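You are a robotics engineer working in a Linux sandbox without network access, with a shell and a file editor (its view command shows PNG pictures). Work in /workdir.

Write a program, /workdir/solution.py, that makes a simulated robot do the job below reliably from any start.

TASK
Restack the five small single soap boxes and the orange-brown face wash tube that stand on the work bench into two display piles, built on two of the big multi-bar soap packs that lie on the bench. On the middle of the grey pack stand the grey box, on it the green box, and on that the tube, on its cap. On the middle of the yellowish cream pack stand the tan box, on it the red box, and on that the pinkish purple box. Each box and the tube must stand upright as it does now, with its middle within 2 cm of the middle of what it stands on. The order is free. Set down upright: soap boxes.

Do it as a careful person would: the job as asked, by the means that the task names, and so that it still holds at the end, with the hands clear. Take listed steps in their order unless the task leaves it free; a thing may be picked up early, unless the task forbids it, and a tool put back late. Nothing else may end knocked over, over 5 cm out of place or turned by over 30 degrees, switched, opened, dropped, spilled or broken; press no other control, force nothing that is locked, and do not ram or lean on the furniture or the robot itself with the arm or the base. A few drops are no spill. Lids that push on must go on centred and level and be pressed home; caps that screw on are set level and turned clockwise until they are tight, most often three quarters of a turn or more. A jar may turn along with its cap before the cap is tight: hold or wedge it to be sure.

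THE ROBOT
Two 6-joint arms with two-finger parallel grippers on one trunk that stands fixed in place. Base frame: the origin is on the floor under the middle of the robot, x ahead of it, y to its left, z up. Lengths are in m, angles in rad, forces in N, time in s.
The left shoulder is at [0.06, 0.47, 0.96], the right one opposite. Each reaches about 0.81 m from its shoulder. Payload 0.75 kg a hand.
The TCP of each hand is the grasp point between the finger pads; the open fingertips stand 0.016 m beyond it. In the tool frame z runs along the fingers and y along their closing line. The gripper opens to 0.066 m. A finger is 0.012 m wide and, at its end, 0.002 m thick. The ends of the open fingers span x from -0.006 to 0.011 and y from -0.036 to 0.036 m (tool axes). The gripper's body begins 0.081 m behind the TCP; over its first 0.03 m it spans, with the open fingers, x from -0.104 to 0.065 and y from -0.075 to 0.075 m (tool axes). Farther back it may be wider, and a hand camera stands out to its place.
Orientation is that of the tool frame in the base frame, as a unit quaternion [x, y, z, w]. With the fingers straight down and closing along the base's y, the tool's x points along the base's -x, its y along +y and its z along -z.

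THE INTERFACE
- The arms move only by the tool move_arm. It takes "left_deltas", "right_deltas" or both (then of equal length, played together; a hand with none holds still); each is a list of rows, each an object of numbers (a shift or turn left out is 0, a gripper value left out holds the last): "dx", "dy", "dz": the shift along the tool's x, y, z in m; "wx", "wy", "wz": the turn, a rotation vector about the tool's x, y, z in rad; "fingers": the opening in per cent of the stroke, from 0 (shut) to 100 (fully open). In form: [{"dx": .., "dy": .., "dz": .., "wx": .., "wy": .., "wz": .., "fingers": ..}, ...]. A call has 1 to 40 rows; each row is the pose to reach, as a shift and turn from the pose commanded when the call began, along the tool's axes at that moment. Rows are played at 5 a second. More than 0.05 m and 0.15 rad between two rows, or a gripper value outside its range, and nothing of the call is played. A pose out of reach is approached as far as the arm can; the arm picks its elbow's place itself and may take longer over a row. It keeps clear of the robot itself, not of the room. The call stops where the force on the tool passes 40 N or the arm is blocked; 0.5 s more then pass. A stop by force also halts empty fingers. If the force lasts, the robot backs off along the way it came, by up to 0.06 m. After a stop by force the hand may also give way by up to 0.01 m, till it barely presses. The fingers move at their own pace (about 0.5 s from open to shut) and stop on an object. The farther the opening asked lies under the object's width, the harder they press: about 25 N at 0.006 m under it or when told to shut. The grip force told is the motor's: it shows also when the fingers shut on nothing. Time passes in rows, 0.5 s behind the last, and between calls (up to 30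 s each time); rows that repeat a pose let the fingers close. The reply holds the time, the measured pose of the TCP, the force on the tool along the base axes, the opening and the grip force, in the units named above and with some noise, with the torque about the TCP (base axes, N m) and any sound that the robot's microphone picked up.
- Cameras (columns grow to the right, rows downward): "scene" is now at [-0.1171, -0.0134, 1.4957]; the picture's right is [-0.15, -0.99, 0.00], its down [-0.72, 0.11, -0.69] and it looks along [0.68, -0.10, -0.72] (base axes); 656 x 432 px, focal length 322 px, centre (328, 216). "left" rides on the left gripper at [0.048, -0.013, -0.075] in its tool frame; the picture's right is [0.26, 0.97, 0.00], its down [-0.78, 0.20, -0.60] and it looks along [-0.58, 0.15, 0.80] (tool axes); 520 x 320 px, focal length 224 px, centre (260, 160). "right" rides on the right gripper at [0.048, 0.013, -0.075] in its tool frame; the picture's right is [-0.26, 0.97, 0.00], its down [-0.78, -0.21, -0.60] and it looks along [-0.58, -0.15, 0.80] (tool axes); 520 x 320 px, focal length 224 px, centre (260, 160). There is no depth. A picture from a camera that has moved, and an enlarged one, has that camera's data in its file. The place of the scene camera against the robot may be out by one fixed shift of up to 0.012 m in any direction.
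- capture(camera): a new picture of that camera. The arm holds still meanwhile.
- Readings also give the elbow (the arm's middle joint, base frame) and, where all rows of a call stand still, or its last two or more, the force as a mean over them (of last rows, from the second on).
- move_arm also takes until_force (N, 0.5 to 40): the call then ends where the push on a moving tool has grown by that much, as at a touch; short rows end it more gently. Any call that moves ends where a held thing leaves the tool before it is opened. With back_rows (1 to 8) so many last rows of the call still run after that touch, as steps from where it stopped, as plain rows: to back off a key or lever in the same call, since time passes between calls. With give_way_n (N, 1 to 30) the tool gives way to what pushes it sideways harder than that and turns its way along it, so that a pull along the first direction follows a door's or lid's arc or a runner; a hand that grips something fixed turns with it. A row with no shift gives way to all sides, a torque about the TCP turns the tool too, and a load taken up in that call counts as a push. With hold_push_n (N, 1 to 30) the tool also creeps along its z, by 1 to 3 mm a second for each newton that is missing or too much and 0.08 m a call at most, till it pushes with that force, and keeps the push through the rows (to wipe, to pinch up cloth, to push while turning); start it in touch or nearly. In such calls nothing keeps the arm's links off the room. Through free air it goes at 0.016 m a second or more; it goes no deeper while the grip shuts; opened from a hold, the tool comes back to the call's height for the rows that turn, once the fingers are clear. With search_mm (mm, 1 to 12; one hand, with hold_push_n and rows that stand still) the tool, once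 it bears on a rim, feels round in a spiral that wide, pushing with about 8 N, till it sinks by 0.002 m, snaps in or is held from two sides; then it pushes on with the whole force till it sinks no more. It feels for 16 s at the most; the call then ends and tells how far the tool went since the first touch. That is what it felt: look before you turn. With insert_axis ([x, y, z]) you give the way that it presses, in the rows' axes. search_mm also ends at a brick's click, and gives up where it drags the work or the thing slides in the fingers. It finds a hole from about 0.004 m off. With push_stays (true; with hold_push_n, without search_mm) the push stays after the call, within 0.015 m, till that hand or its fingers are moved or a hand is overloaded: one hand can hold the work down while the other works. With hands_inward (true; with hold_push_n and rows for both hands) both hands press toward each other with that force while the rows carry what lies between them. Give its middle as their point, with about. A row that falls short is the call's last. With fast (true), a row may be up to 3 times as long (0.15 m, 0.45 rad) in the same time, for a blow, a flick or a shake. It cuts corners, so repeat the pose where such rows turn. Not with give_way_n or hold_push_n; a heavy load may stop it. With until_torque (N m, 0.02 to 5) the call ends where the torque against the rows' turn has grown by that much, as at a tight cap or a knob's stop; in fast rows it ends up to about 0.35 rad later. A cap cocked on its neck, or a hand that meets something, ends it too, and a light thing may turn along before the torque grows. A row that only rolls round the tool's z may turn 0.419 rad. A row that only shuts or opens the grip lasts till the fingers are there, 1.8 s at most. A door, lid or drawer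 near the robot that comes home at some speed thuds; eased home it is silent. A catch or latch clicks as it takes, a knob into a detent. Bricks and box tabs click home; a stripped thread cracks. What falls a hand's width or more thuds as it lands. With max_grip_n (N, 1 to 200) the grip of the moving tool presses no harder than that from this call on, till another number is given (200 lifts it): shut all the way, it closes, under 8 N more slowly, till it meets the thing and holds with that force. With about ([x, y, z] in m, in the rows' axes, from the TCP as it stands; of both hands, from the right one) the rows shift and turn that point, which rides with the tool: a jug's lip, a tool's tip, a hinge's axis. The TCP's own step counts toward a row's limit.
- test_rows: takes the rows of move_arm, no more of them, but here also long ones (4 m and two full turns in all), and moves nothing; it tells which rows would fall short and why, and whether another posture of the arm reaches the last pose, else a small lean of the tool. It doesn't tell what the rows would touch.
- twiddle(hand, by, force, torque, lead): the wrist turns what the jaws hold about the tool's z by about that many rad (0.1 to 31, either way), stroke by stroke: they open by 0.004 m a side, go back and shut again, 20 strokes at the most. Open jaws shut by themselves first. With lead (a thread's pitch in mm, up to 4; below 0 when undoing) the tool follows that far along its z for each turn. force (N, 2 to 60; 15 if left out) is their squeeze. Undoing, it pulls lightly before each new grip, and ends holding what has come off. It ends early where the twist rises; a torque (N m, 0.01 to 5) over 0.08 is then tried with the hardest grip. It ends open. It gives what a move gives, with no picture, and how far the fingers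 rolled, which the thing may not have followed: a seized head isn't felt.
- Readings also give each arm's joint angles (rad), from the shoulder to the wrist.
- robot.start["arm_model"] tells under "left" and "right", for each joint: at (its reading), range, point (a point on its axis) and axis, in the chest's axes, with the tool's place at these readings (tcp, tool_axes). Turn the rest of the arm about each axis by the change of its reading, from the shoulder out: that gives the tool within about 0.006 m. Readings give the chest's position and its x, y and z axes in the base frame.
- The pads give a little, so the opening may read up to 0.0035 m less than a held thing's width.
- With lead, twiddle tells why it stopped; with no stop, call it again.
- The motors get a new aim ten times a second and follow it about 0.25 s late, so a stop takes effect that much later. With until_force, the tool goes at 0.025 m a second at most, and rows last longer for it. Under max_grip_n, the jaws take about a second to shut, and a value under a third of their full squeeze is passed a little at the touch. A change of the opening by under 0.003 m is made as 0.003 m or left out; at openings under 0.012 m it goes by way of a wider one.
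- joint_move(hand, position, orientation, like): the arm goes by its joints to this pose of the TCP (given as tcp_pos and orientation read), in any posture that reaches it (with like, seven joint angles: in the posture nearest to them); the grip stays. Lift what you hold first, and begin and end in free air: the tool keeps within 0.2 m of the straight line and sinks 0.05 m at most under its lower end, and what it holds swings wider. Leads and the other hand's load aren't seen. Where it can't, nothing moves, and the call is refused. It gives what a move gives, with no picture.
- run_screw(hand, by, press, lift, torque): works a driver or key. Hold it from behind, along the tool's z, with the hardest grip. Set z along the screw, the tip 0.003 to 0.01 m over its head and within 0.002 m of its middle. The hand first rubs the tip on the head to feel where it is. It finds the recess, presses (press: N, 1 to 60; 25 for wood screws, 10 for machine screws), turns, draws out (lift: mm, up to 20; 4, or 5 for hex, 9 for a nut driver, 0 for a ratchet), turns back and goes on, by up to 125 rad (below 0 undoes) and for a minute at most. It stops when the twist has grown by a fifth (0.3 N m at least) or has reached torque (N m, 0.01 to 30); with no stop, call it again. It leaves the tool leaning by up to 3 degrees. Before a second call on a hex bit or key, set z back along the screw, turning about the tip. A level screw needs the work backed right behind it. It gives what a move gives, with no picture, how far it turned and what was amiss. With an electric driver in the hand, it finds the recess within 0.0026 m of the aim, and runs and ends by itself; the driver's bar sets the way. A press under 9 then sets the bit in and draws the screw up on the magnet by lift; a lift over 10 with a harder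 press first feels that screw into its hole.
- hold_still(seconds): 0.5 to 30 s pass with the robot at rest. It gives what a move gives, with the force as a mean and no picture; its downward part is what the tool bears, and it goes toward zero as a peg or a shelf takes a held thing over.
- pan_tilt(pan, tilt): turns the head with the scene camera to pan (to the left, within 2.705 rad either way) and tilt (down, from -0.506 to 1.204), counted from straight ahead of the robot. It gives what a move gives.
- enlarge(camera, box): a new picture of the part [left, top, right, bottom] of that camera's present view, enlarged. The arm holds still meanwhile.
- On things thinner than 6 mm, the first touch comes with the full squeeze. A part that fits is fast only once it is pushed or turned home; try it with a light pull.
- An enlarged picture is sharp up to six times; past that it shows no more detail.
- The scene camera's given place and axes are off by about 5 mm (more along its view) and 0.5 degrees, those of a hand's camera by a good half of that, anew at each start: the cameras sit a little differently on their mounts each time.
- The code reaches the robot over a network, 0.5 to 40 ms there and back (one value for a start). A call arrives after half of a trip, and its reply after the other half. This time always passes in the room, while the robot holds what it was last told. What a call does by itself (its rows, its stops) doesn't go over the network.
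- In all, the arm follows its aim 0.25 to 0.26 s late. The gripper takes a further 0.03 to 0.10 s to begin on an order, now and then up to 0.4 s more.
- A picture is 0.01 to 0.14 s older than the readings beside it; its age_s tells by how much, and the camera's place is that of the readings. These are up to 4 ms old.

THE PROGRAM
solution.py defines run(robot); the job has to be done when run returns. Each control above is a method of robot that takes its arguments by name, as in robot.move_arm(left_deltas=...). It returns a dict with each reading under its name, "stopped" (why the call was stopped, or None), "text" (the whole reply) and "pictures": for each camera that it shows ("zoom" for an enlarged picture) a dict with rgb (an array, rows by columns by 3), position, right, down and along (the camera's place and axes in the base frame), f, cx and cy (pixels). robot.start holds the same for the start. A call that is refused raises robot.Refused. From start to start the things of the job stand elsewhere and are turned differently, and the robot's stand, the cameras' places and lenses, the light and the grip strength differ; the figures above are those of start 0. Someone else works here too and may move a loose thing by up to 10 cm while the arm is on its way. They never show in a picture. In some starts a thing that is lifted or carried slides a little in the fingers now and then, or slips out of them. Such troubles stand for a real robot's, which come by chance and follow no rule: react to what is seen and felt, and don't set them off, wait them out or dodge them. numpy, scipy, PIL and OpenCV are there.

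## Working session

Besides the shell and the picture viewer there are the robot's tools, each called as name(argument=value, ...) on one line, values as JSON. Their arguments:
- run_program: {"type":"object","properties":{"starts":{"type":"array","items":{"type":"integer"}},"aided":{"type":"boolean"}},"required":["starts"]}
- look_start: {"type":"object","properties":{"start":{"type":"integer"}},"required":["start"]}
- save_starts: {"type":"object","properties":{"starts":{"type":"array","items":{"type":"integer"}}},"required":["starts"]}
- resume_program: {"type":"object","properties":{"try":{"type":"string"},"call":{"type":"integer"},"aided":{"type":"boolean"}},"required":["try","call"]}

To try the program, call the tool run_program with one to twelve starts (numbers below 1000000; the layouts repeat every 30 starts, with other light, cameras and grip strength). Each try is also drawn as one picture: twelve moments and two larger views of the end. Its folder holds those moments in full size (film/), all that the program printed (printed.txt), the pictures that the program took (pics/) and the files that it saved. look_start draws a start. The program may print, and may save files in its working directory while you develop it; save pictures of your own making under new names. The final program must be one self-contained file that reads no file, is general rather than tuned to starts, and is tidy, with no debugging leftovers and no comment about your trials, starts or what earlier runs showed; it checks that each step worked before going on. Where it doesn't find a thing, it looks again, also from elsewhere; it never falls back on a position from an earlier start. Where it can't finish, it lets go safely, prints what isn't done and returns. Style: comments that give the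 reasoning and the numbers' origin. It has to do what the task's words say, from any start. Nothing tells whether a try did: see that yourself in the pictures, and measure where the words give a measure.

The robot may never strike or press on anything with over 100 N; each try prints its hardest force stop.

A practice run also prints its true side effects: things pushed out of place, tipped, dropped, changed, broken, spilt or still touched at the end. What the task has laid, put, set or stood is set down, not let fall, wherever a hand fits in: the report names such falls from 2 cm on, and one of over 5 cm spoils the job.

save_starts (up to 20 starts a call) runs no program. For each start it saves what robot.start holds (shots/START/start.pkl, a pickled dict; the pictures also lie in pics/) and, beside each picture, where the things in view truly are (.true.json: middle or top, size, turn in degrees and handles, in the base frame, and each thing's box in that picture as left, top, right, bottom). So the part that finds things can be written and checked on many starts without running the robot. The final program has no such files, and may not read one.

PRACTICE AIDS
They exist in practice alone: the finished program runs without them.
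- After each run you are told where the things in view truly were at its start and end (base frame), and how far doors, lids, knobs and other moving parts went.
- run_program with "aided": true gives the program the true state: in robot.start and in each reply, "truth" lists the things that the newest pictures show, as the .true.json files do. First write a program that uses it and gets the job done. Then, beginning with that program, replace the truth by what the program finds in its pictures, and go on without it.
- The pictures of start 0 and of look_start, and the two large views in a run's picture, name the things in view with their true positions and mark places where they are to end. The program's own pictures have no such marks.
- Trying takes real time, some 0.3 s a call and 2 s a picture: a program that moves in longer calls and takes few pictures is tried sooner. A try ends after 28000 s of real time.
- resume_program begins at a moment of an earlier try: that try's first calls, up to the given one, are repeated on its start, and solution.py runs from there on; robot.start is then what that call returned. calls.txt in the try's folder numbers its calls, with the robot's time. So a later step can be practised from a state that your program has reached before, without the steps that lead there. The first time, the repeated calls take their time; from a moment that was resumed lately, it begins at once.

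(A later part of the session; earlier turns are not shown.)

```bash
cd /workdir; cat src/35_scene.py
```

```text
# ---------------------------------------------------------------- the bench as the head sees it

HEAD_TILT = 0.8                         # centres the reachable part of the bench
CELL = 0.01
MAP_X, MAP_Y = np.arange(0.1, 1.0, CELL), np.arange(-0.95, 0.95, CELL)
CELLS = grid(MAP_X, MAP_Y, BENCH_Z + np.arange(30) * CELL).reshape(len(MAP_X), len(MAP_Y), -1, 3)
MID_BENCH = np.array([0.47, 0.0, BENCH_Z])
FOUND = 0.78    # score for outline, colours and print: true finds reach 0.8 to 1.8, look-alikes 0.5 to 0.75


class Scene:
    """Where the job's things are, what else is on the bench, and the pictures that tell."""

    def __init__(self, robot, arms):
        self.robot, self.arms = robot, arms
        self.things = job_things()
        self.correction = np.eye(4)     # of the scene camera's given pose
        self.white = self.plain = self.on_bench = None
        self.filled = self.clutter = self.was_bare = None
        self.walls = BENCH_Y

    def placed(self, but=None):
        return [(thing, thing.pose) for thing in self.things.values()
                if thing.pose is not None and thing is not but]

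    def obstacles(self, but=None):
        """As placed, but a thing that is not found may still be where it was last."""
        return self.placed(but) + [(thing, thing.last) for thing in self.missing()
                                   if thing.last is not None and thing is not but]

    def missing(self):
        return [thing for thing in self.things.values() if thing.pose is None]

    def view(self, picture):
        view = View(picture, self.correction, self.white)
        for arm in self.arms:
            arm.mask_in(view)
        return view

    def aim_head(self):
        self.robot.pan_tilt(pan=0.0, tilt=HEAD_TILT)
        self.robot.hold_still(seconds=0.5)
        self.plain = self.view(self.robot.capture(camera="scene")["pictures"]["scene"])

    def enlarged(self, middle, width):
        size = np.array([width, width * self.plain.size[1] / self.plain.size[0]])
        corner = np.round(np.clip(middle - size / 2, 0, self.plain.size - size))
        box = np.r_[corner, corner + np.round(size)]
        return self.robot.enlarge(camera="scene", box=[int(side) for side in box])["pictures"]["zoom"]

    def close_up(self, thing, pose, margin=0.02):
        """The thing and margin around it, enlarged by up to six times."""
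        pixels = self.plain.project(apply(pose, thing.shape.corners))
        size = np.ptp(pixels, axis=0) + 2 * margin * self.plain.scale(pose[:3, 3])
        width = max(110, int(size[0]), int(size[1] * self.plain.size[0] / self.plain.size[1]))
        return self.view(self.enlarged((pixels.min(0) + pixels.max(0)) / 2, width))

    def overview(self):
        """A strip across the whole bench, joined from three enlargements."""
        row = self.plain.project(MID_BENCH + 0.02 * UP)[1]
        tiles = [self.enlarged(np.array([column, row]), 287) for column in (143.5, 325.5, 507.5)]
        lefts = [int(round(tiles[0]["cx"] - tile["cx"])) for tile in tiles]
        height, width = tiles[0]["rgb"].shape[:2]
        strip = np.zeros((height, lefts[-1] + width, 3), np.uint8)
        for left, tile in zip(lefts, tiles):
            strip[:, left:left + width] = tile["rgb"]
        view = self.view(dict(tiles[0], rgb=strip))
        self.white = view.white
        return view

    def map_bench(self, view):
        """The bench's outline is the hull of the bare patches that reach into the work area."""
        pixels = view.project(CELLS[:, :, 0])
        bare = sample(view.bare(view.scale(MID_BENCH)), pixels) * view.holds(pixels)
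        patches = cv2.morphologyEx(bare, cv2.MORPH_OPEN, square(3))
        _, labels = cv2.connectedComponents(patches, connectivity=4)
        middle = labels[np.ix_((MAP_X > 0.45) & (MAP_X < 0.7), np.abs(MAP_Y) < 0.55)]
        large = [label for label in np.unique(middle[middle > 0]) if (middle == label).sum() > 40]
        if not large:
            raise Trouble("the bench is not in sight")
        cells = np.argwhere(np.isin(labels, large))
        self.walls = MAP_Y[cells[:, 1].min()], MAP_Y[cells[:, 1].max()]
        cells = np.r_[cells, np.c_[np.full(len(cells), len(MAP_X) - 1), cells[:, 1]]]   # it goes on behind
        hull = cv2.convexHull(cells[:, ::-1].astype(np.int32))
        self.on_bench = cv2.fillConvexPoly(np.zeros_like(bare), hull, 1)

    def map_clutter(self, view):
        """Mark the cells that other things may fill: columns up from the bench, as far as the line
        of sight keeps meeting something that is neither bare bench nor of the job. The job's
        things may hide the foot of a low one (10 cm); taller things would show beside them."""
        scale = view.scale(MID_BENCH)
        bare, ours = view.bare(scale), np.zeros(view.size[::-1], np.uint8)
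        room = cv2.erode(self.on_bench, square(7)) > 0
        for thing, pose in self.placed():
            cv2.fillConvexPoly(ours, silhouette(view, thing, pose), 1)
            room &= distance_to(thing, pose, CELLS[:, :, 2]) > 0.025
        ours = cv2.dilate(ours, square(0.024 * scale))      # with their shadows
        # Marks under 12 mm wide are scratches and stains.
        other = cv2.morphologyEx((1 - bare) * (1 - ours), cv2.MORPH_OPEN, square(0.012 * scale))
        pixels = view.project(CELLS)
        met, hidden = sample(other, pixels) > 0, sample(ours, pixels) > 0
        met &= np.logical_and.accumulate(met | hidden, axis=2) & room[..., None]
        met[..., 10:] &= met[..., :1]
        filled = np.logical_or.accumulate(met[..., ::-1], axis=2)[..., ::-1]
        # What was seen empty stays so, unless something has been put there or has gone astray.
        if self.filled is not None and not self.missing():
            come = cv2.morphologyEx((met[..., 0] & self.was_bare).astype(np.uint8), cv2.MORPH_OPEN, square(2))
            filled &= self.filled | (cv2.dilate(come, square(3)) > 0)[..., None]
        self.was_bare = sample(bare, pixels[:, :, 0]) > 0
        self.set_clutter(filled)

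    def carve(self, view, scale):
        """A hand's camera looks from the side, and shows many of those cells to be empty."""
        cells = CELLS[self.filled]
        pixels = view.project(cells)
        empty = sample(cv2.erode(view.bare(scale), square(0.008 * scale)), pixels) * view.holds(pixels) > 0
        filled = self.filled.copy()
        filled[self.filled] = ~empty | (norm(cells - view.eye) > 0.4)
        self.set_clutter(np.logical_and.accumulate(filled, axis=2))

    def set_clutter(self, filled):
        """Keep the distance to the nearest filled cell, for each cell of the room over the bench."""
        self.filled = filled
        empty = np.pad(~filled, ((0, 0), (0, 0), (0, 20)), constant_values=True)
        self.clutter = (distance_transform_edt(empty) - 1) * CELL

    def look_up(self, table, points):
        """The entries of a table over MAP_X, MAP_Y (and the heights) at these points."""
        cells = np.round((points - [MAP_X[0], MAP_Y[0], BENCH_Z]) / CELL).astype(int)[..., :table.ndim]
        return table[tuple(np.moveaxis(np.clip(cells, 0, np.array(table.shape) - 1), -1, 0))]

    def bench_places(self):
        places = grid(np.arange(*BENCH_X, 0.007), np.arange(*BENCH_Y, 0.007), [BENCH_Z])
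        return places[self.look_up(self.on_bench, places) > 0]

    def haunts(self, thing, view, closer):
        """Pictures, ways to rest and places in which to seek a thing: on the bench and on what
        stands near its last place, upright first and then knocked over."""
        places = self.bench_places()
        levels = [(view, places[view.holds(view.project(places))])]
        for other, where in self.placed(thing):
            near = thing.last is None or norm((where - thing.last)[:2, 3]) < 0.2
            if near and not (other.is_tube or thing.is_pack):
                top = where[:3, 3] + rest_height(other, -where[:3, :3]) * UP
                levels.append((closer(thing, frame(top + thing.size[2] / 2 * UP), 0.05),
                               top + grid(span(0.05, 0.005), span(0.05, 0.005), [0])))
        return [(view, lie, places) for lie in thing.lies for view, places in levels]

    def find(self, thing, haunts, closer):
        """Seek the thing and check the likeliest places in the views that closer gives.
        Sets its pose, or None; returns the view that showed it."""
        known, found = self.placed(thing), [(FOUND, None, None)]
        for view, rest, places in haunts:
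            results = search(view, thing, rest, places, known)
            for score, pose in results[:2]:
                if score > max(results[0][0] - 0.15, FOUND / 2):
                    view = closer(thing, pose)
                    found.append((*recognise(view, thing, pose, known), view))
            if max(result[0] for result in found) > 1.1:        # beyond doubt
                break
        _, thing.pose, view = max(found, key=lambda result: result[0])
        return view

    def find_again(self, thing, view, closer):
        """Seek a thing that has gone astray. It may have turned, so its print is learnt anew."""
        view = self.find(thing, self.haunts(thing, view, closer), closer)
        if view is None:
            return
        thing.sharpness[:] = 0
        if thing.is_box:
            # A box that was only shifted is still upright; of one that fell, its label has to tell.
            if tilt(thing.pose) > 3:
                thing.turn_over()
            last = thing.pose if thing.last is None else thing.last
            if max(tilt(last), tilt(thing.pose)) > 0.3 or last[2, 3] - thing.position[2] > 0.02:
                thing.way_up_known = False
        self.study(view, thing)

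    def study(self, view, thing):
        """Learn from a view of the thing which way up it is, if that is in doubt, and its print."""
        others = self.placed(thing)
        if not thing.way_up_known:
            lead = way_up(view, thing, others)
            thing.way_up_known = abs(lead) > 0.06
            if lead < -0.06:
                thing.turn_over()
        learn_print(view, thing, thing.pose, others)

    def calibrate(self, views):
        """The camera's height and level are given some 10 mm and 0.5 degrees off, which would
        skew the piles. The boxes' known size and upright stand show both errors."""
        things = [thing for thing, _ in self.placed() if thing.is_box]
        eye = self.plain.eye

        def moved(values):      # the bench as seen from the given pose of the camera
            return nudge(np.eye(4), np.r_[0, 0, values[:3], 0], eye)

        def stands(values):
            return [nudge(thing.pose, slide(step)) for thing, step in zip(things, values[3:].reshape(-1, 3))]

        values = fit([(views[thing.name], thing, self.placed(thing)) for thing in things],
                     lambda values: [moved(values) @ pose for pose in stands(values)],
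                     np.r_[0.008, 0.004, 0.004, np.tile([0.03, 0.03, 0.1], len(things))],
                     reaches=(0.002, 0.0012, 0.001, 0.001))
        change = np.linalg.inv(moved(values))
        self.correction = change @ self.correction
        for view in [self.plain, *views.values()]:
            view.pose = change @ view.pose
        for thing, pose in self.placed():
            middle = apply(change, thing.position[None])[0]
            ray = middle - self.plain.eye
            thing.pose = frame(middle + ray * (pose[2, 3] - middle[2]) / ray[2], pose[:3, :3])
        return change

    def first_survey(self):
        """Find everything standing upright, true the camera, and learn the things' print."""
        overview = self.overview()
        self.map_bench(overview)
        haunts = [(overview, np.eye(3), self.bench_places())]
        views = {name: self.find(thing, haunts, self.close_up) for name, thing in self.things.items()}
        views = {name: view for name, view in views.items() if self.things[name].pose is not None}
        overview.pose = self.calibrate(views) @ overview.pose
        for name, view in views.items():
            thing = self.things[name]
            thing.pose = settle_on_level(view, thing, thing.pose, self.placed(thing))
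            learn_print(view, thing, thing.pose, self.placed(thing))
        self.map_bench(overview)
        self.map_clutter(overview)

    def still_there(self, thing):
        """The evidence of a close-up that the thing is where it was; its pose is refined then.
        A thing that is hidden gets the benefit of the doubt."""
        view, others = self.close_up(thing, thing.pose), self.placed(thing)
        pose = settle_on_level(view, thing, thing.pose, others)
        belief, area = evidence(view, thing, pose, others)
        if belief > CONFIRMED and area > 1.5e-3:
            thing.pose = pose
            self.study(view, thing)
        return belief if area > 6e-4 else CONFIRMED

    def check_near(self, point, reach, but=None):
        """Make sure that nothing that stood within reach of the point has been moved meanwhile.
        After two false alarms over a thing, it is the arm's shadow rather than the thing."""
        for thing, pose in self.placed(but):
            near = norm((pose[:3, 3] - point)[:2]) < reach
            if near and thing.alarms < 2 and self.still_there(thing) < REFUTED:
                thing.alarms += 1
                raise Trouble(f"the {thing.name} is no longer where it was")

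    def refresh(self, but=None):
        """Check on every thing, and seek anew those that are not where they were, from below up."""
        for thing, _ in self.placed(but):
            if self.still_there(thing) < CONFIRMED:
                thing.lose()
        overview = self.overview()
        for thing in sorted(self.missing(), key=lambda thing: 0 if thing.last is None else thing.last[2, 3]):
            self.find_again(thing, overview, self.close_up)
        if but is None:     # else an arm is over the bench
            self.map_clutter(overview)
```

```bash
cd /workdir; cat src/30_things.py
```

```text
# ---------------------------------------------------------------- things, and how they are seen

PRINT_SCALES = (0.002, 0.0009)          # the patterns repeat every 10 mm, letters are 1 mm strokes
SKIN_STEP = 0.0016                      # the print is kept at points this far apart
UNSEEN = 0.25                           # a hidden edge scores as much as a line drawn at random
REFUTED, CONFIRMED, CERTAIN = 0.3, 0.47, 0.75    # degrees of evidence


class Thing:
    """One of the job's things: its form, its colours, where it is and the print seen on it."""

    def __init__(self, name, size, shape, *colours):
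        self.name, self.size, self.shape, self.colours = name, np.array(size), shape, np.array(colours)
        self.is_box, self.is_pack, self.is_tube = (name.endswith(kind) for kind in ("box", "pack", "tube"))
        # Its axes as it stands upright, and in the ways it may be laid: a box on either end or
        # flat, the tube on either side, where it slopes 5 degrees onto its crimp.
        quarters = [(0, 1, 0), (1, 0, 0)] * self.is_box + [(1.06, 0, 0)] * self.is_tube
        self.rests = [[np.eye(3)]] + [list(turn(np.outer([1, -1], axis) * np.pi / 2)) for axis in quarters]
        # How it may be found. The tube rolls onto a corner of its crimp, or has one end on something.
        self.lies = [rests[0] for rests in self.rests]
        if self.is_tube:
            self.lies[1:] = [turn([slope, 0, 0]) @ turn(roll * UP)
                             for slope, roll in ((1.66, 0.23), (1.66, -0.23), (1.38, 0), (1.15, 0), (1.9, 0))]
        self.pose = self.last = None
        self.alarms = 0         # how often it seemed gone, and was not
        self.way_up_known = True
        self.spots, self.spot_normals = shape.surface(0.011)
        self.skin, self.skin_normals = shape.surface(SKIN_STEP)
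        self.print = np.zeros((len(self.skin), len(PRINT_SCALES)), np.float32)
        self.sharpness = np.zeros(len(self.skin))       # 0 where the print is not yet known

    @property
    def position(self):
        return self.pose[:3, 3]

    def lose(self):
        """It is no longer known where it is, only where it was last."""
        if self.pose is not None:
            self.pose, self.last, self.alarms = None, self.pose, 0

    def turn_over(self):
        """Its top is what was taken for its bottom."""
        self.pose = self.pose @ frame((0, 0, 0), turn([0, np.pi, 0]))
        self.sharpness[:] = 0


def job_things():
    """Sizes in m. Colours (lightness, redness, yellowness against the bench top) are the
    medians of a face that looks up, of one that looks sideways and of the tube's cap. The drawn
    outlines are a little smaller than the things: boxes have eased edges, packs lie in clear film."""
    box = (0.09, 0.037, 0.064), cuboid(0.0895, 0.0364, 0.0634)
    things = [
        Thing("red box", *box, (-0.26, 0.29, 0.25), (-0.79, 0.37, 0.29)),
        Thing("purple box", *box, (-0.16, 0.17, -0.04), (-0.65, 0.23, -0.02)),
        Thing("tan box", *box, (-0.17, 0.12, 0.23), (-0.59, 0.10, 0.25)),
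        Thing("green box", *box, (-0.06, -0.03, 0.17), (-0.51, -0.01, 0.19)),
        Thing("tube", (0.064, 0.044, 0.17), tube_shape(),
              (-0.45, 0.36, 0.42), (-0.82, 0.39, 0.45), (-1.3, 0.18, 0.17)),
        Thing("cream pack", (0.081, 0.138, 0.056), cuboid(0.078, 0.134, 0.055),
              (-0.19, 0.02, 0.10), (-0.48, 0.04, 0.17)),
        Thing("grey pack", (0.072, 0.132, 0.059), cuboid(0.069, 0.128, 0.058),
              (-0.20, 0.0, -0.02), (-0.50, 0.0, 0.0)),
        Thing("grey box", *box, (-0.03, -0.03, -0.02), (-0.68, -0.01, -0.01)),
    ]
    return {thing.name: thing for thing in things}


def distances(view, others):
    """A picture of how far off the nearest of the others is; 9 m where there is none."""
    image = np.full(view.size[::-1], 9, np.float32)
    for other, where in sorted(others, key=lambda pair: -norm(pair[1][:3, 3] - view.eye)):
        if ((apply(where, other.shape.corners) - view.eye) @ view.pose[:3, 2]).min() > 0.01:
            cv2.fillConvexPoly(image, silhouette(view, other, where), norm(where[:3, 3] - view.eye))
    return image


def unhidden(view, pose, others):
    """A picture that is 1 where neither the robot nor a nearer thing is in the way."""
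    return view.clear * (distances(view, others) > norm(pose[:3, 3] - view.eye) - 1e-5)


def distance_to(thing, pose, points):
    """Signed distance from the points to the thing; the tube counts as a stack of rounded slabs."""
    local = (points - pose[:3, 3]) @ pose[:3, :3]
    half, rounding = thing.size / 2, np.zeros(1)
    if thing.is_tube:
        a, b = (np.interp(local[..., 2] + half[2], TUBE_SECTIONS[:, 0], TUBE_SECTIONS[:, k]) for k in (1, 2))
        half, rounding = np.stack([a - b, 0 * b, b * 0 + half[2] - b], -1), b
    beyond = np.abs(local) - half
    return norm(np.maximum(beyond, 0)) + np.minimum(beyond.max(-1), 0) - rounding


def silhouette(view, thing, pose):
    return view.hull(apply(pose, thing.shape.corners))


def facing(view, pose, points, normals):
    """Cosine between the faces' normals and the way to the camera."""
    return (unit(view.eye - apply(pose, points)) * (normals @ np.swapaxes(pose[..., :3, :3], -1, -2))).sum(-1)


def likeness(features, colour):
    """0 to 1: how well features agree with a colour. The bare bench is as pale as
    some of the things, but those are printed all over."""
    vivid = np.hypot(*colour[1:])
    off = ((features[..., 0] - colour[0]) / 0.25) ** 2
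    # Light thrown back by the bench washes vivid colours out more or less, but leaves their hue.
    along, tolerance = unit(colour[1:]), 0.028 + 0.17 * vivid
    change = features[..., 1:3] - colour[1:]
    off += (change @ along / (tolerance + 0.25 * vivid ** 2)) ** 2
    off += (change @ [along[1], -along[0]] / tolerance) ** 2
    return np.exp(-off / 2) * np.clip((features[..., 3] - 0.015) / 0.025 + (vivid > 0.3), 0, 1)


def likeness_maps(view, thing, scale):
    """Pictures of the likeness to each of the thing's colours, and last to any of them."""
    if thing.name not in view.cache:
        maps = [likeness(view.features(scale), colour) for colour in thing.colours]
        maps = np.dstack(maps + [np.max(maps, axis=0)]).astype(np.float32)
        view.cache[thing.name] = np.where(view.clear[..., None] > 0, maps, np.float32(0.3))
    return view.cache[thing.name]


def colour_score(view, thing, poses, scale, depth):
    """For each pose, the share of the thing's faces that shows its colours. depth is the picture
    of the other things' distances: their colours are no sign of a thing behind them."""
    maps, scores = likeness_maps(view, thing, scale), []
    for some in np.array_split(poses, len(poses) // 500 + 1):
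        pixels = view.project(apply(some, thing.spots))
        weight = np.maximum(facing(view, some, thing.spots, thing.spot_normals), 0)
        sideways = some[:, 2, :3] @ thing.spot_normals.T < 0.7
        colour = np.where(thing.is_tube & (thing.spots[:, 2] < CAP - thing.size[2] / 2), 2, sideways)
        value = np.take_along_axis(sample(maps, pixels), colour[..., None], -1)[..., 0]
        seen = view.holds(pixels) & (sample(depth, pixels) > norm(some[:, None, :3, 3] - view.eye))
        scores.append((np.where(seen, value, 0.2) * weight).sum(1) / weight.sum(1))
    return np.concatenate(scores)


def edge_points(view, thing, pose, step):
    """Points on the thing's seen edges, their pixels, the ways along and (outward) across
    the edges in the picture, and which of them are outline."""
    points, ways, outline = thing.shape.edges(pose, view.eye, step)
    pixels = view.project(apply(pose, points))
    along = unit(view.project(apply(pose, points + 1e-4 * ways)) - pixels)
    across = along[:, ::-1] * [1, -1]
    across *= np.where(((pixels - pixels.mean(0)) * across).sum(1, keepdims=True) < 0, -1, 1)
    return points, pixels, along, across, outline


def outline_score(view, thing, pose, poses, width, scale, free=None):
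    """For each of the poses near pose: how much of its edges the picture shows within width,
    and how much more of the thing's colours lie just inside its outline than outside."""
    points, _, along, across, outline = edge_points(view, thing, pose, 0.005)
    near = view.scale(pose[:3, 3])
    reach = max(width * near, 0.8)
    image = view.blurred(0.6 * reach)
    pixels = view.project(apply(poses, points))
    # A true edge keeps its sign over some millimetres; the print's little steps do not.
    step = contrast(sum(sample(image, pixels + k * near * along + reach * across)
                        - sample(image, pixels + k * near * along - reach * across)
                        for k in (-0.003, 0, 0.003)) / 3)
    seen = view.holds(pixels) * sample(view.clear if free is None else free, pixels)
    edges = (seen * step / (step + 0.2) + (1 - seen) * UNSEEN).mean(-1)
    alike = likeness_maps(view, thing, scale)[..., -1].copy()
    rim, out = pixels[:, outline], near * across[outline]
    drop = seen[:, outline] * (sample(alike, rim - 0.005 * out) - sample(alike, rim + 0.008 * out))
    return edges + 0.5 * drop.mean(-1)


def known_print(view, thing, pose, stride=1):
    """Indices of the learnt skin points that face the camera."""
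    known = np.flatnonzero(thing.sharpness > 0)[::stride]
    return known[facing(view, pose, thing.skin[known], thing.skin_normals[known]) > 0.25]


def print_score(view, thing, pose, poses, level, free=None):
    """For each of the poses near pose, the correlation of the learnt print with the
    picture and the area of print (m^2) that it rests on."""
    known = known_print(view, thing, pose, 3)
    image = view.detail(PRINT_SCALES[level] * view.scale(pose[:3, 3]))
    pixels = view.project(apply(poses, thing.skin[known]))
    seen = view.holds(pixels) * sample(view.clear if free is None else free, pixels)
    value, learnt = sample(image, pixels), thing.print[known, level]
    power = np.sqrt((seen * value ** 2).sum(-1) * (seen * learnt ** 2).sum(-1))
    # The 5 keeps a few points from agreeing by chance.
    return (seen * value * learnt).sum(-1) / (power + 5), seen.sum(-1) * 3 * SKIN_STEP ** 2


def trust(area):
    """0 to 1: the weight of so much print. A box's end, 24 cm^2, earns 0.7."""
    return area / (area + 1e-3)


def learn_print(view, thing, pose, others):
    """Keep the print of those parts of the thing that this view shows best so far."""
    pixels = view.project(apply(pose, thing.skin))
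    scale = view.scale(pose[:3, 3])
    free = cv2.erode(unhidden(view, pose, others), square(2 * int(0.002 * scale) + 1))
    cosine = facing(view, pose, thing.skin, thing.skin_normals)
    sharpness = cosine * scale * ((cosine > 0.25) & view.holds(pixels) & (sample(free, pixels) > 0.99))
    better = sharpness > 1.6 * thing.sharpness      # learning it anew each time would let it drift
    if better.any():
        for level, size in enumerate(PRINT_SCALES):
            thing.print[better, level] = sample(view.detail(size * scale), pixels[better])
        thing.sharpness[better] = sharpness[better]


def misfit(view, thing, pose, others, reach):
    """A function that tells how badly a pose within reach of this one explains the picture:
    the gaps from the thing's edges to the picture's, and the differences of the print."""
    scale, free = view.scale(pose[:3, 3]), unhidden(view, pose, others)
    points, pixels, along, across, _ = edge_points(view, thing, pose, 0.003)
    seen = view.holds(pixels) & (sample(free, pixels) > 0.99)
    points, pixels, along, across = points[seen], pixels[seen], along[seen], across[seen]
    radius = max(2, int(round(reach * scale)))
    offsets = np.arange(-radius - 2, radius + 3)
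    lines = pixels[:, None] + offsets[:, None] * across[:, None]
    profile = np.mean([sample(view.blurred(0.7), lines + k * scale * along[:, None])
                       for k in span(0.0012, 0.0006)], axis=0)
    strength, offsets = contrast(profile[:, 2:] - profile[:, :-2]), offsets[1:-1]
    best = (strength * np.exp(-0.5 * (offsets / radius) ** 2))[:, 1:-1].argmax(1) + 1
    before, peak, after = (strength[np.arange(len(best)), best + k] for k in (-1, 0, 1))
    fraction = np.clip(0.5 * (before - after) / np.minimum(before - 2 * peak + after, -1e-6), -1, 1)
    found = pixels + (offsets[best] + fraction)[:, None] * across
    weight = peak / (peak + 0.1) / (0.4 + 0.3 * radius)

    level = 0 if reach > 0.002 else 1
    known = known_print(view, thing, pose, 2)
    pixels = view.project(apply(pose, thing.skin[known]))
    known = known[view.holds(pixels) & (sample(free, pixels) > 0.99)]
    image = view.detail(PRINT_SCALES[level] * scale) if len(known) else view.clear
    skin, learnt = thing.skin[known], thing.print[known, level]

    def residuals(trial):
        gaps = ((view.project(apply(trial, points)) - found) * across).sum(1) * weight
        prints = smooth_sample(image, view.project(apply(trial, skin))) - learnt
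        return np.r_[0.5 * gaps / np.sqrt(1 + np.abs(gaps)), 0.3 * prints]   # far gaps count little
    return residuals


def smooth_sample(image, pixels):
    """As sample, but free of its 1/32 pixel steps, so that it can be differentiated."""
    return map_coordinates(image, pixels[:, ::-1].T, order=1, mode="nearest")


def fit(sights, poses_of, spread, start=None, reaches=(0.003, 0.0015, 0.001)):
    """The parameters that best explain the sights, a list of (view, thing, others).
    poses_of gives a pose for each sight; spread is how far from zero a parameter may be expected."""
    values = np.zeros(len(spread)) if start is None else start
    for reach in reaches:
        terms = [misfit(view, thing, pose, others, reach)
                 for (view, thing, others), pose in zip(sights, poses_of(values))]

        def residuals(change):
            trial = values + change
            misfits = [term(pose) for term, pose in zip(terms, poses_of(trial))]
            return np.concatenate(misfits + [trial / spread])

        values = values + least_squares(residuals, 0 * spread, x_scale=spread, max_nfev=8, ftol=1e-3).x
    return values


def doubt(shift, angle):
    """The spread of a step that may be off by so much along and about each axis."""
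    return np.r_[[shift] * 3, [angle] * 3]


def peaks(scores, places, count, apart):
    """Indices of the best scores whose places lie apart from each other."""
    chosen, scores = [], scores.astype(float)
    while len(chosen) < count and np.isfinite(scores.max()):
        chosen.append(scores.argmax())
        scores[norm(places - places[chosen[-1]]) < apart] = -np.inf
    return chosen


def slide(values):
    """The step of a thing that moves by x, y and yaw on a level face."""
    values = np.asarray(values, float)
    return np.concatenate([values[..., :2], np.zeros(values.shape[:-1] + (3,)), values[..., 2:]], -1)


def rest_height(thing, axes):
    """How far the thing's middle is over its lowest point."""
    return -(thing.shape.corners @ axes[2]).min()


def on_bench(thing):
    return thing.position[2] - rest_height(thing, thing.pose[:3, :3]) < BENCH_Z + 0.012


def home_in(view, thing, pose, known, scale, stages):
    """Shift and turn the pose on its level face to the best score for outline and colours, and
    return both. Each stage gives the reach and step of the shifts, then those of the turns."""
    free, depth = unhidden(view, pose, known), distances(view, known)
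    for shift, step, yaw, yaw_step in stages:
        trials = []
        for turned in nudge(pose, slide(grid([0], [0], span(yaw, yaw_step)))):
            near = nudge(turned, slide(grid(span(shift, step), span(shift, step), [0])))
            scores = outline_score(view, thing, turned, near, 0.0006 * (1 + 1000 * step), scale, free)
            trials.append((scores.max(), near[scores.argmax()]))
        scores, best = map(np.array, zip(*trials))
        scores = scores + 0.5 * colour_score(view, thing, best, scale, depth)
        pose = best[scores.argmax()]
    return scores.max(), pose


def search(view, thing, rest, places, known):
    """Likely poses of the thing at any of the places, lying as rest has it: (score, pose), best
    first. known are the other things with their poses: it cannot be where they are."""
    places = places + rest_height(thing, rest) * UP
    for other, where in known:
        places = places[distance_to(other, where, places) > 0.012]
    if not len(places):
        return []
    scale, depth, pixels = view.scale(places.mean(0)), distances(view, known), view.project(places)
    alike = likeness_maps(view, thing, scale)[..., -1]
    alike = np.where(sample(depth, pixels) > norm(places - view.eye),
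                     *(sample(blur(image, 0.012 * scale), pixels) for image in (alike, alike * (depth > 8))))
    places = places[alike >= max(np.sort(alike)[-2000:][0], 0.4 * alike.max())]
    poses = nudge(frame((0, 0, 0), rest), np.c_[np.repeat(places, 12, 0), np.zeros((12 * len(places), 2)),
                                                np.tile(np.arange(12) * np.pi / 6, len(places))])
    two_ended = thing.is_tube and rest[2, 2] < 0.9      # else half a turn leaves its outline the same
    if not two_ended:
        poses = poses.reshape(-1, 12, 4, 4)[:, :6].reshape(-1, 4, 4)
    stages = [(0.02, 0.004, np.pi if two_ended else np.pi / 2, np.pi / 18),
              (0.006, 0.002, 0.2, 0.05), (0.002, 0.001, 0.04, 0.02)]
    results = [home_in(view, thing, poses[index], known, scale, stages)
               for index in peaks(colour_score(view, thing, poses, scale, depth), poses[:, :3, 3], 5, 0.04)]
    return sorted(results, key=lambda result: -result[0])


def evidence(view, thing, pose, others):
    """How well the picture bears the pose out, and how much of the thing (m^2) it shows.
    A true pose gives the print a correlation of 0.5 to 0.9, a false one under 0.3; a crisp
    outline adds to that. The tube is mostly plain, so there the outline has the first word."""
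    free, scale = unhidden(view, pose, others), view.scale(pose[:3, 3])
    pixels = edge_points(view, thing, pose, 0.005)[1]
    share = (view.holds(pixels) * sample(free, pixels)).mean()
    outline = outline_score(view, thing, pose, pose[None], 0.001, scale, free)[0]
    outline = (outline - UNSEEN * (1 - share)) / max(share, 0.3)
    (match,), (area,) = print_score(view, thing, pose, pose[None], 1, free)
    if thing.is_tube:
        return outline + 0.6 * (match - 0.55) * trust(area), share ** 3 * thing.size[0] * thing.size[2]
    return match + max(0.0, outline - 0.55), area


def track(view, thing, guess, reach, others, spread, about=None):
    """The thing's pose, sought up to reach to either side of the guess as the camera sees it.
    spread is the doubt in the guess (shifts, and turns about that point), for what the
    picture leaves open."""
    about = guess[:3, 3] if about is None else about
    distance = norm(guess[:3, 3] - view.eye)
    ray = (guess[:3, 3] - view.eye) / distance
    side = unit(np.cross(ray, view.pose[:3, 1]))
    swings = np.array([side, np.cross(ray, side)]) / distance
    scale, free = view.scale(guess[:3, 3]), unhidden(view, guess, others)

    def around(pose, shift, step, width, level=0):
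        turns = grid(span(shift, step), span(shift, step)) @ swings
        poses = nudge(pose, np.c_[0 * turns, turns], view.eye)
        match, area = print_score(view, thing, pose, poses, level, free)
        return poses, outline_score(view, thing, pose, poses, width, scale, free) + match * trust(area)

    poses, scores = around(guess, reach, 0.0025, 0.003)
    scores += 0.5 * colour_score(view, thing, poses, scale, distances(view, others))
    scores -= 0.1 * ((poses[:, :3, 3] - guess[:3, 3]) ** 2).sum(1) / reach ** 2
    depths = [0] if distance > 0.5 or reach < 0.01 else span(0.012, 0.012)   # from afar depth hardly shows
    found = []
    for index in peaks(scores, poses[:, :3, 3], 3, 0.008):
        trials = []
        for depth, roll in grid(depths, span(0.06, 0.06)):
            near, values = around(nudge(poses[index], np.r_[depth * ray, roll * ray]), 0.003, 0.0015, 0.002)
            trials.append((values.max(), near[values.argmax()]))
        start = difference(guess, max(trials, key=lambda trial: trial[0])[1], about)
        step = fit([(view, thing, others)], lambda step: [nudge(guess, step, about)], spread, start)
        pose = nudge(guess, step, about)
        found.append((around(pose, 0, 1, 0.001, 1)[1][0], pose))
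        belief, area = evidence(view, thing, pose, others)
        if belief > CERTAIN and area > 2e-3:
            break
    return max(found, key=lambda result: result[0])[1]


def settle_on_level(view, thing, pose, others):
    """The pose refined by shifts and turns on the level face that the thing is on.
    A tube that lies there may also slope and roll."""
    loose = 0.1 if thing.is_tube and tilt(pose) > 0.5 else 1e-4

    def poses_of(step):
        moved = nudge(pose, slide(step[:3])) @ frame((0, 0, 0), turn([step[3], 0, step[4]]))
        rise = rest_height(thing, moved[:3, :3]) - rest_height(thing, pose[:3, :3])
        return [shifted(moved, rise * UP)]

    return poses_of(fit([(view, thing, others)], poses_of, np.array([0.01, 0.01, 0.1, loose, loose])))[0]


def way_up(view, box, others):
    """Above 0 if the box's z points to its top, below 0 if to its bottom, 0 if that can't be
    seen. Top and bottom look alike, but each large face has a white label or bar code that
    covers the band 15 mm below its middle, and not the band 15 mm above."""
    side = unit(view.eye - box.position) @ box.pose[:3, 1]
    band = grid(span(0.019, 0.0005), [np.sign(side) * box.shape.half[1]], 0.0154 + span(0.0012, 0.0006))
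    pixels = view.project(apply(box.pose, np.array([band * [1, 1, -1], band])))
    seen = view.holds(pixels) * sample(unhidden(view, box.pose, others), pixels)
    if abs(side) < 0.2 or seen.mean() < 0.9:
        return 0.0
    light, red, yellow = np.moveaxis(sample(view.blurred(0.0004 * view.scale(box.position)), pixels), -1, 0)
    white = light - 2 * np.hypot(red, yellow)
    below, above = np.percentile(white, 90, axis=1) + 0.5 * white.mean(1)   # the bars darken the mean
    return below - above


def recognise(view, thing, pose, others):
    """The score and the exact pose of a thing that a wider picture suggests at pose. Its outline
    fits several ways round; the print that fits best adds to the score, while faces that were
    never seen count neither for nor against."""
    scale, free = view.scale(pose[:3, 3]), unhidden(view, pose, others)
    pose = home_in(view, thing, pose, others, scale, [(0.008, 0.002, 0.12, 0.04)])[1]
    halves = [(0, 0, 0), (0, 0, np.pi)] + [(np.pi, 0, 0), (0, np.pi, 0)] * thing.is_box
    results = []
    for half in halves if thing.sharpness.any() else halves[:1]:
        way = settle_on_level(view, thing, pose @ frame((0, 0, 0), turn(half)), others)
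        (match,), (area,) = print_score(view, thing, way, way[None], 1, free)
        score = home_in(view, thing, way, others, scale, [(0, 0.0007, 0, 1)])[0]
        results.append((score + (match - 0.3) * trust(area / 3), way))
    return max(results, key=lambda result: result[0])


def track_in_hand(view, thing, hand, held, others):
    """The pose of a thing that was at held in the hand, and may have slid and turned since."""
    scale, free = view.scale(hand[:3, 3]), unhidden(view, hand @ held, others)
    # The pads centre the thing and square it up, except that the tube may spin on its narrow
    # sides. Only from close by can a camera tell better than the pads.
    axis = np.abs(held[1, :3]).argmax()
    spin = 0.5 * (thing.is_tube and axis == 0)
    square_up = np.cross(held[:3, axis], [0, np.sign(held[1, axis]), 0]) * (spin == 0)
    held = nudge(held, np.r_[0, -held[1, 3], 0, square_up])
    sway = 0.003 if norm(view.eye - hand[:3, 3]) < 0.2 else 0.0002

    def spun(pose, angle):
        return pose @ frame((0, 0, 0), turn(angle * UP))

    def scan(pose, shifts, swings, spins, width):
        trials = []
        for swing, angle in grid(swings, spins):
            turned = nudge(spun(pose, angle), np.r_[0, 0, 0, swing * hand[:3, 1]], hand[:3, 3])
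            near = nudge(turned, np.c_[shifts, 0 * shifts])
            scores = (outline_score(view, thing, turned, near, width, scale, free)
                      + print_score(view, thing, turned, near, 0, free)[0])
            trials.append((scores.max(), near[scores.argmax()]))
        return max(trials, key=lambda trial: trial[0])[1]

    def refine(pose):
        shifts = grid(span(0.004, 0.002), span(sway, 0.0015), span(0.004, 0.002)) @ hand[:3, :3].T
        local = np.linalg.inv(hand) @ scan(pose, shifts, span(0.05, 0.025), span(spin, 0.125), 0.0015)

        def poses_of(step):
            return [hand @ spun(nudge(local, step[:6]), step[6])]

        pose, = poses_of(fit([(view, thing, others)], poses_of,
                             np.array([0.003, sway, 0.003, 0.003, 0.05, 0.003, 0.001 + spin / 5])))
        return evidence(view, thing, pose, others)[0], pose

    found = [refine(hand @ held)]
    if found[0][0] < CERTAIN:
        # It slides downward, at most until it leaves the fingertips, or up where it is set on something.
        aside = unit(np.cross(hand[:3, 1], UP))
        down = np.cross(hand[:3, 1], aside)
        shifts = grid(span(0.015, 0.0025), np.arange(-0.02, 0.056, 0.0025)) @ [aside, down]
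        found.append(refine(scan(hand @ held, shifts, span(0.7, 0.07), span(0.7 * spin, 0.35), 0.0025)))
    return max(found, key=lambda result: result[0])[1]
```

```bash
cd /workdir; cat src/60_handling.py
```

```text
# ---------------------------------------------------------------- taking up and setting down

EMPTY = 0.003       # fingers that shut further hold nothing, not even the tube by its crimp


def heading_of(hand):
    return np.arctan2(-hand[0, 1], hand[1, 1])


class Hand:
    """One arm at work: it looks, grasps, carries and sets down, and checks each of these."""

    def __init__(self, arm, scene):
        self.arm, self.scene = arm, scene
        self.planner = Planner(arm, scene)
        self.load = self.held = None        # the thing in the fingers, and its pose in the tool frame
        self.looks = self.seeks = 0         # how often it has looked to true itself up, and to seek
        # Over its own shoulder the hand is out of the head's view of the bench.
        self.home = frame(arm.links.shoulder + [0.2, 0, 0.2], tool_axes(0, 0))

    def route(self, goal):
        pace = 0.04 if self.load is None else 0.025     # a row lasts 0.2 s
        route = self.planner.route(self.arm.pose, goal, self.load, self.held, pace)
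        if route is None:
            raise Trouble(f"the {self.arm.side} hand finds no free way")
        return route

    def park(self):
        if norm(self.arm.pose[:3, 3] - self.home[:3, 3]) > 0.04:
            self.arm.follow(self.route(self.home), learn=False)     # folded up, it sags less than at work
            self.arm.anchor()

    def edge_away(self):
        """Go 5 cm straight, whichever way leaves the most room."""
        arm, hand = self.arm, self.arm.pose

        def room(way):
            poses = np.array([shifted(hand, far * way) for far in (0.015, 0.03, 0.05)])
            strain, points, radii = arm.body(poses, arm.width)
            gaps = self.planner.gaps(points, radii, self.scene.obstacles())[0]
            return gaps.sum() - max(strain.max() - 1, 0)

        ways = unit(np.array([-hand[:3, 2], UP, UP - hand[:3, 2], self.home[:3, 3] - hand[:3, 3]]))
        arm.straight(shifted(hand, 0.05 * max(ways, key=room)), learn=False)

    def sight(self, thing, wide=False):
        """Find the thing with the hand's camera, and from that where the hand truly is; False if
        it isn't there. If wide, the other things in the picture help to fix the hand's turn."""
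        arm, placed = self.arm, self.scene.placed
        view, hand, spread = arm.view(), arm.pose, arm.spread()
        camera, middle, found = view.pose, hand[:3, 3], []
        things = [thing] + [other for other, _ in placed(thing) if wide
                            and norm(other.position - view.eye) < 0.5
                            and view.holds(view.project(other.position))]

        def poses_of(step):
            return [nudge(other.pose, step, middle) for other in things]

        for lead in things[:3]:
            view.pose = camera
            reach = min(0.05, 2 * (spread[:3].max() + spread[3:].max() * norm(lead.position - middle)))
            seen = track(view, lead, lead.pose, reach, placed(lead), spread, middle)
            step = difference(lead.pose, seen, middle)
            for reaches in ((0.006, 0.003), (0.0015, 0.001)) * wide:
                pairs = list(zip(things, poses_of(step)))
                sights = [(view, other, [pair for pair in pairs if pair[0] is not other]) for other in things]
                step = fit(sights, poses_of, spread, step, reaches)
            change = np.linalg.inv(nudge(np.eye(4), step, middle))
            view.pose = change @ camera
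            beliefs, areas = np.array([evidence(view, one, one.pose, placed(one)) for one in things]).T
            found.append((np.average(beliefs, weights=areas + 1e-6), beliefs[0], change))
            if found[-1][0] > CERTAIN:
                break
        _, belief, change = max(found, key=lambda result: result[0])
        if belief < CONFIRMED:
            return False
        # From close by, the tube's smooth side tells little of how far off and how tilted it is.
        noise = doubt(0.001, 0.005) if len(things) > 1 else doubt(0.001, 0.015) * (6 if thing.is_tube else 1)
        arm.locate(difference(hand, change @ hand), noise)
        view.pose = change @ camera
        learn_print(view, thing, thing.pose, placed(thing))
        if wide:
            self.scene.carve(view, view.scale(thing.position))
        return True

    def look_at(self, thing, heading, lean=0.4):
        self.arm.follow(self.route(self.planner.viewpoint(thing.position, heading, lean, 0.11, thing)))
        self.scene.check_near(thing.position, NEAR)
        if self.sight(thing, wide=True):
            return True
        self.arm.distrust()
        return False

    def true_up(self):
        """Looks at boxes from three sides set the joints' zeros apart, so that the hand's pose
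        is known to about 2 mm and half a degree wherever it goes."""
        shoulder = self.arm.links.shoulder
        boxes = [thing for thing, _ in self.scene.placed() if thing.is_box]
        while self.looks < 3:
            if not boxes:
                raise Trouble(f"the {self.arm.side} hand's camera can't make out any box")
            swing, lean, distance = ((0.9, 0.3, 0.4), (0.0, 0.8, 0.6), (-0.9, 0.5, 0.45))[self.looks]
            box = min(boxes, key=lambda box: abs(norm(box.position - shoulder) - distance))
            if self.look_at(box, bearing(box.position - shoulder) + swing * np.sign(shoulder[1]), lean):
                self.looks += 1
            else:
                boxes.remove(box)

    def seek(self, thing):
        """Look for a thing that the head can't see, from higher than the tube and each time from
        another side. For one that was never seen, the hand goes over its half of the bench."""
        shoulder = self.arm.links.shoulder
        swing, y = np.sign(shoulder[1]) * np.array([(-0.5, 0.1), (0.5, 0.3), (0.0, 0.5)][self.seeks % 3])
        self.seeks += 1
        place = (MID_BENCH[0], y) if thing.last is None else thing.last[:2, 3]
        target = np.r_[place, BENCH_Z + 0.03]
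        outlook = self.planner.viewpoint(target, bearing(target - shoulder) + swing, 0.35, 0.22)
        self.arm.follow(self.route(outlook))
        view = self.arm.view()
        self.scene.find_again(thing, view, lambda *_: view)
        thing.alarms = 2        # the head, which could not find it, won't confirm it either

    def check_load(self):
        """See how the load sits in the fingers. Returns how far (m) it has slid or swung, or None
        if no camera shows it. The hand's camera is too near the tube to see it swing."""
        arm, thing, before, hand = self.arm, self.load, self.held, self.arm.pose
        if arm.width < EMPTY:
            raise Trouble(f"the {thing.name} has slipped out")
        thing.pose = hand @ before
        for by_head in [True] if thing.is_tube else [False, True]:
            view = self.scene.close_up(thing, thing.pose, 0.035) if by_head else arm.view()
            others = self.scene.placed(thing) if by_head else []
            pose = track_in_hand(view, thing, hand, before, others)
            belief, area = evidence(view, thing, pose, others)
            slid = norm(apply(pose, thing.shape.corners) - apply(thing.pose, thing.shape.corners)).max()
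            if belief > (CONFIRMED if slid < 0.008 else 0.6) and area > 1e-3:
                thing.pose, self.held = pose, np.linalg.inv(hand) @ pose
                learn_print(view, thing, pose, others)
                return slid
        return None

    def watch_load(self):
        """Find the load with the head's camera, which also shows what it is to stand on."""
        arm, thing, hand = self.arm, self.load, self.arm.pose
        if thing.is_tube:       # check_load has just done so
            return
        guess, others = hand @ self.held, self.scene.placed(thing)
        view = self.scene.close_up(thing, guess)
        pose = track(view, thing, guess, 0.008, others, arm.spread())
        belief, area = evidence(view, thing, pose, others)
        if belief > CONFIRMED and area > 1e-3:
            arm.locate(difference(guess, pose, hand[:3, 3]), doubt(0.0015, 0.012))
        thing.pose = arm.pose @ self.held

    def scoop(self, thing, goal):
        """A box that lies flat leaves the open fingers 1 mm a side. With the hand rolled, one
        finger comes down 6 mm beside it and pushes it a little; then the other swings down over
        its edge. The hand rolls to the side where it has more room."""
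        path = [(0.006, 0.036, 0.25), (0.006, 0.017, 0.25), (-0.003, 0.017, 0.25),
                (-0.005, 0.017, 0.0), (-0.005, 0.0, 0.0)]

        def stops(across):
            tip = goal[:3, 3] + across * STROKE / 2 + 0.016 * goal[:3, 2]
            return np.array([nudge(goal, np.r_[out * across + rise * UP, roll * np.cross(UP, across)], tip)
                             for out, rise, roll in path])

        def room(poses):
            strain, points, radii = self.arm.body(poses[:3], STROKE)
            gaps = self.planner.gaps(points, radii, self.scene.obstacles(thing))
            return np.min(gaps) - 0.02 * strain.max() ** 4

        for stop in max(stops(goal[:3, 1]), stops(-goal[:3, 1]), key=room):
            self.arm.straight(stop, 0.008)
            self.arm.settle(stop)

    def close_in(self, thing, grasp):
        """From BACK before the grasp, bring the fingers around the thing, looking on the way."""
        arm, tight = self.arm, thing.is_box and abs(grasp[2, 1]) > 0.5
        self.scene.check_near(thing.position, NEAR)
        for back in (0.04, 0.04) if tight else (0.04, 0.0, 0.0):
            # Either camera's word will do: the head's only refines less.
            if not self.sight(thing) and self.scene.still_there(thing) <= CONFIRMED:
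                raise Trouble(f"neither camera shows the {thing.name} in its place")
            stop = thing.pose @ grasp @ frame((0, 0, -back))
            if norm(stop[:3, 3] - arm.pose[:3, 3]) > 0.01:
                arm.straight(stop)
            arm.settle(stop, 0.002 + back / 40)
        if tight:
            self.scoop(thing, thing.pose @ grasp)

    def pick(self, thing, grasp, opening):
        """Take the thing up. If it slides toward the fingertips as it is lifted, set it back and
        take hold again."""
        arm = self.arm
        for retries in (2, 1, 0):
            arm.opening, stand = opening, thing.pose
            arm.follow(self.route(stand @ grasp @ frame((0, 0, -BACK))))
            self.close_in(thing, grasp)
            arm.grip(0.0)
            self.load, self.held = thing, np.linalg.inv(arm.pose) @ thing.pose
            self.check_load()
            arm.straight(shifted(arm.pose, (LIFT + 0.004) * UP), 0.007)     # the load makes the arm sag
            if (self.check_load() or 0) < 0.015 or not retries:
                return
            self.put(stand)

    def carry(self, stand):
        """Bring the load over the stand. False if it has shifted so far that this needs a new plan."""
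        arm, thing = self.arm, self.load
        route = self.route(shifted(stand, HOVER * UP) @ np.linalg.inv(self.held))
        # It is checked once more before it comes over anything, in case it hangs lower by then.
        far = np.flatnonzero(norm(apply(route, self.held[None, :3, 3])[:, 0] - stand[:3, 3]) > 0.11)
        if len(far) > 6:
            arm.follow(self.route(route[far[-1]]))
            if (self.check_load() or 0) > 0.005:
                return False
            route = self.route(route[-1])
        arm.follow(route)
        slid = self.check_load()
        if slid is None:
            raise Trouble(f"no camera shows how the {thing.name} is held")
        return slid < 0.012

    def put(self, stand):
        """Lower the load from over the stand until it rests there, let go and draw back."""
        arm, thing = self.arm, self.load
        for height in (0.02, 0.007):
            if thing.position[2] - stand[2, 3] > height - 0.005:
                self.watch_load()
                goal = shifted(stand, height * UP) @ np.linalg.inv(self.held)
                arm.straight(goal, 0.006)
                arm.settle(goal)
                self.check_load()
        self.scene.check_near(stand[:3, 3], 0.03, thing)
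        self.watch_load()
        goal = stand @ np.linalg.inv(self.held)
        arm.settle(shifted(goal, 0.006 * UP))
        self.touch_down(goal, 0.02)
        thing.pose = stand
        self.let_go()

    def touch_down(self, start, most):
        """Lower the hand from start until the load rests, or by most. The force reading is
        mostly friction; the touch shows as the hand falling behind its aim."""
        for depth in np.arange(0, most, 0.003):
            self.arm.straight(shifted(start, -depth * UP), 0.004, learn=False)
            if self.arm.pose[2, 3] - start[2, 3] + depth > 0.005:
                return

    def let_go(self):
        arm = self.arm
        arm.grip(min(STROKE, arm.width + 0.022))
        self.load = None
        arm.straight(arm.pose @ frame((0, 0, -BACK)))
        arm.opening = STROKE

    def withdraw(self):
        """Take the hand home, unless it holds something. A load that has slipped out is given
        room as if it stood right below, until it has been found."""
        arm, thing = self.arm, self.load
        if thing is not None:
            if arm.width >= EMPTY:
                return
            below = arm.pose @ self.held
            thing.pose = shifted(below, -min(0.05, below[2, 3] - BENCH_Z - thing.size[2] / 2) * UP)
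            thing.lose()
            self.load = None
        for _ in range(3):
            _, points, radii = arm.body(arm.pose[None], arm.width)
            roomy = self.planner.gaps(points, radii, self.scene.obstacles())[0][0] > 0.012
            if roomy and self.planner.route(arm.pose, self.home) is not None:
                break
            self.edge_away()
        arm.opening = STROKE
        self.park()

    def abandon(self):
        """Set the load down on whatever is below it, by touch alone."""
        self.load.pose = self.arm.pose @ self.held
        self.touch_down(self.arm.pose, self.load.position[2] - BENCH_Z)
        self.load.pose = self.arm.pose @ self.held
        self.let_go()
```

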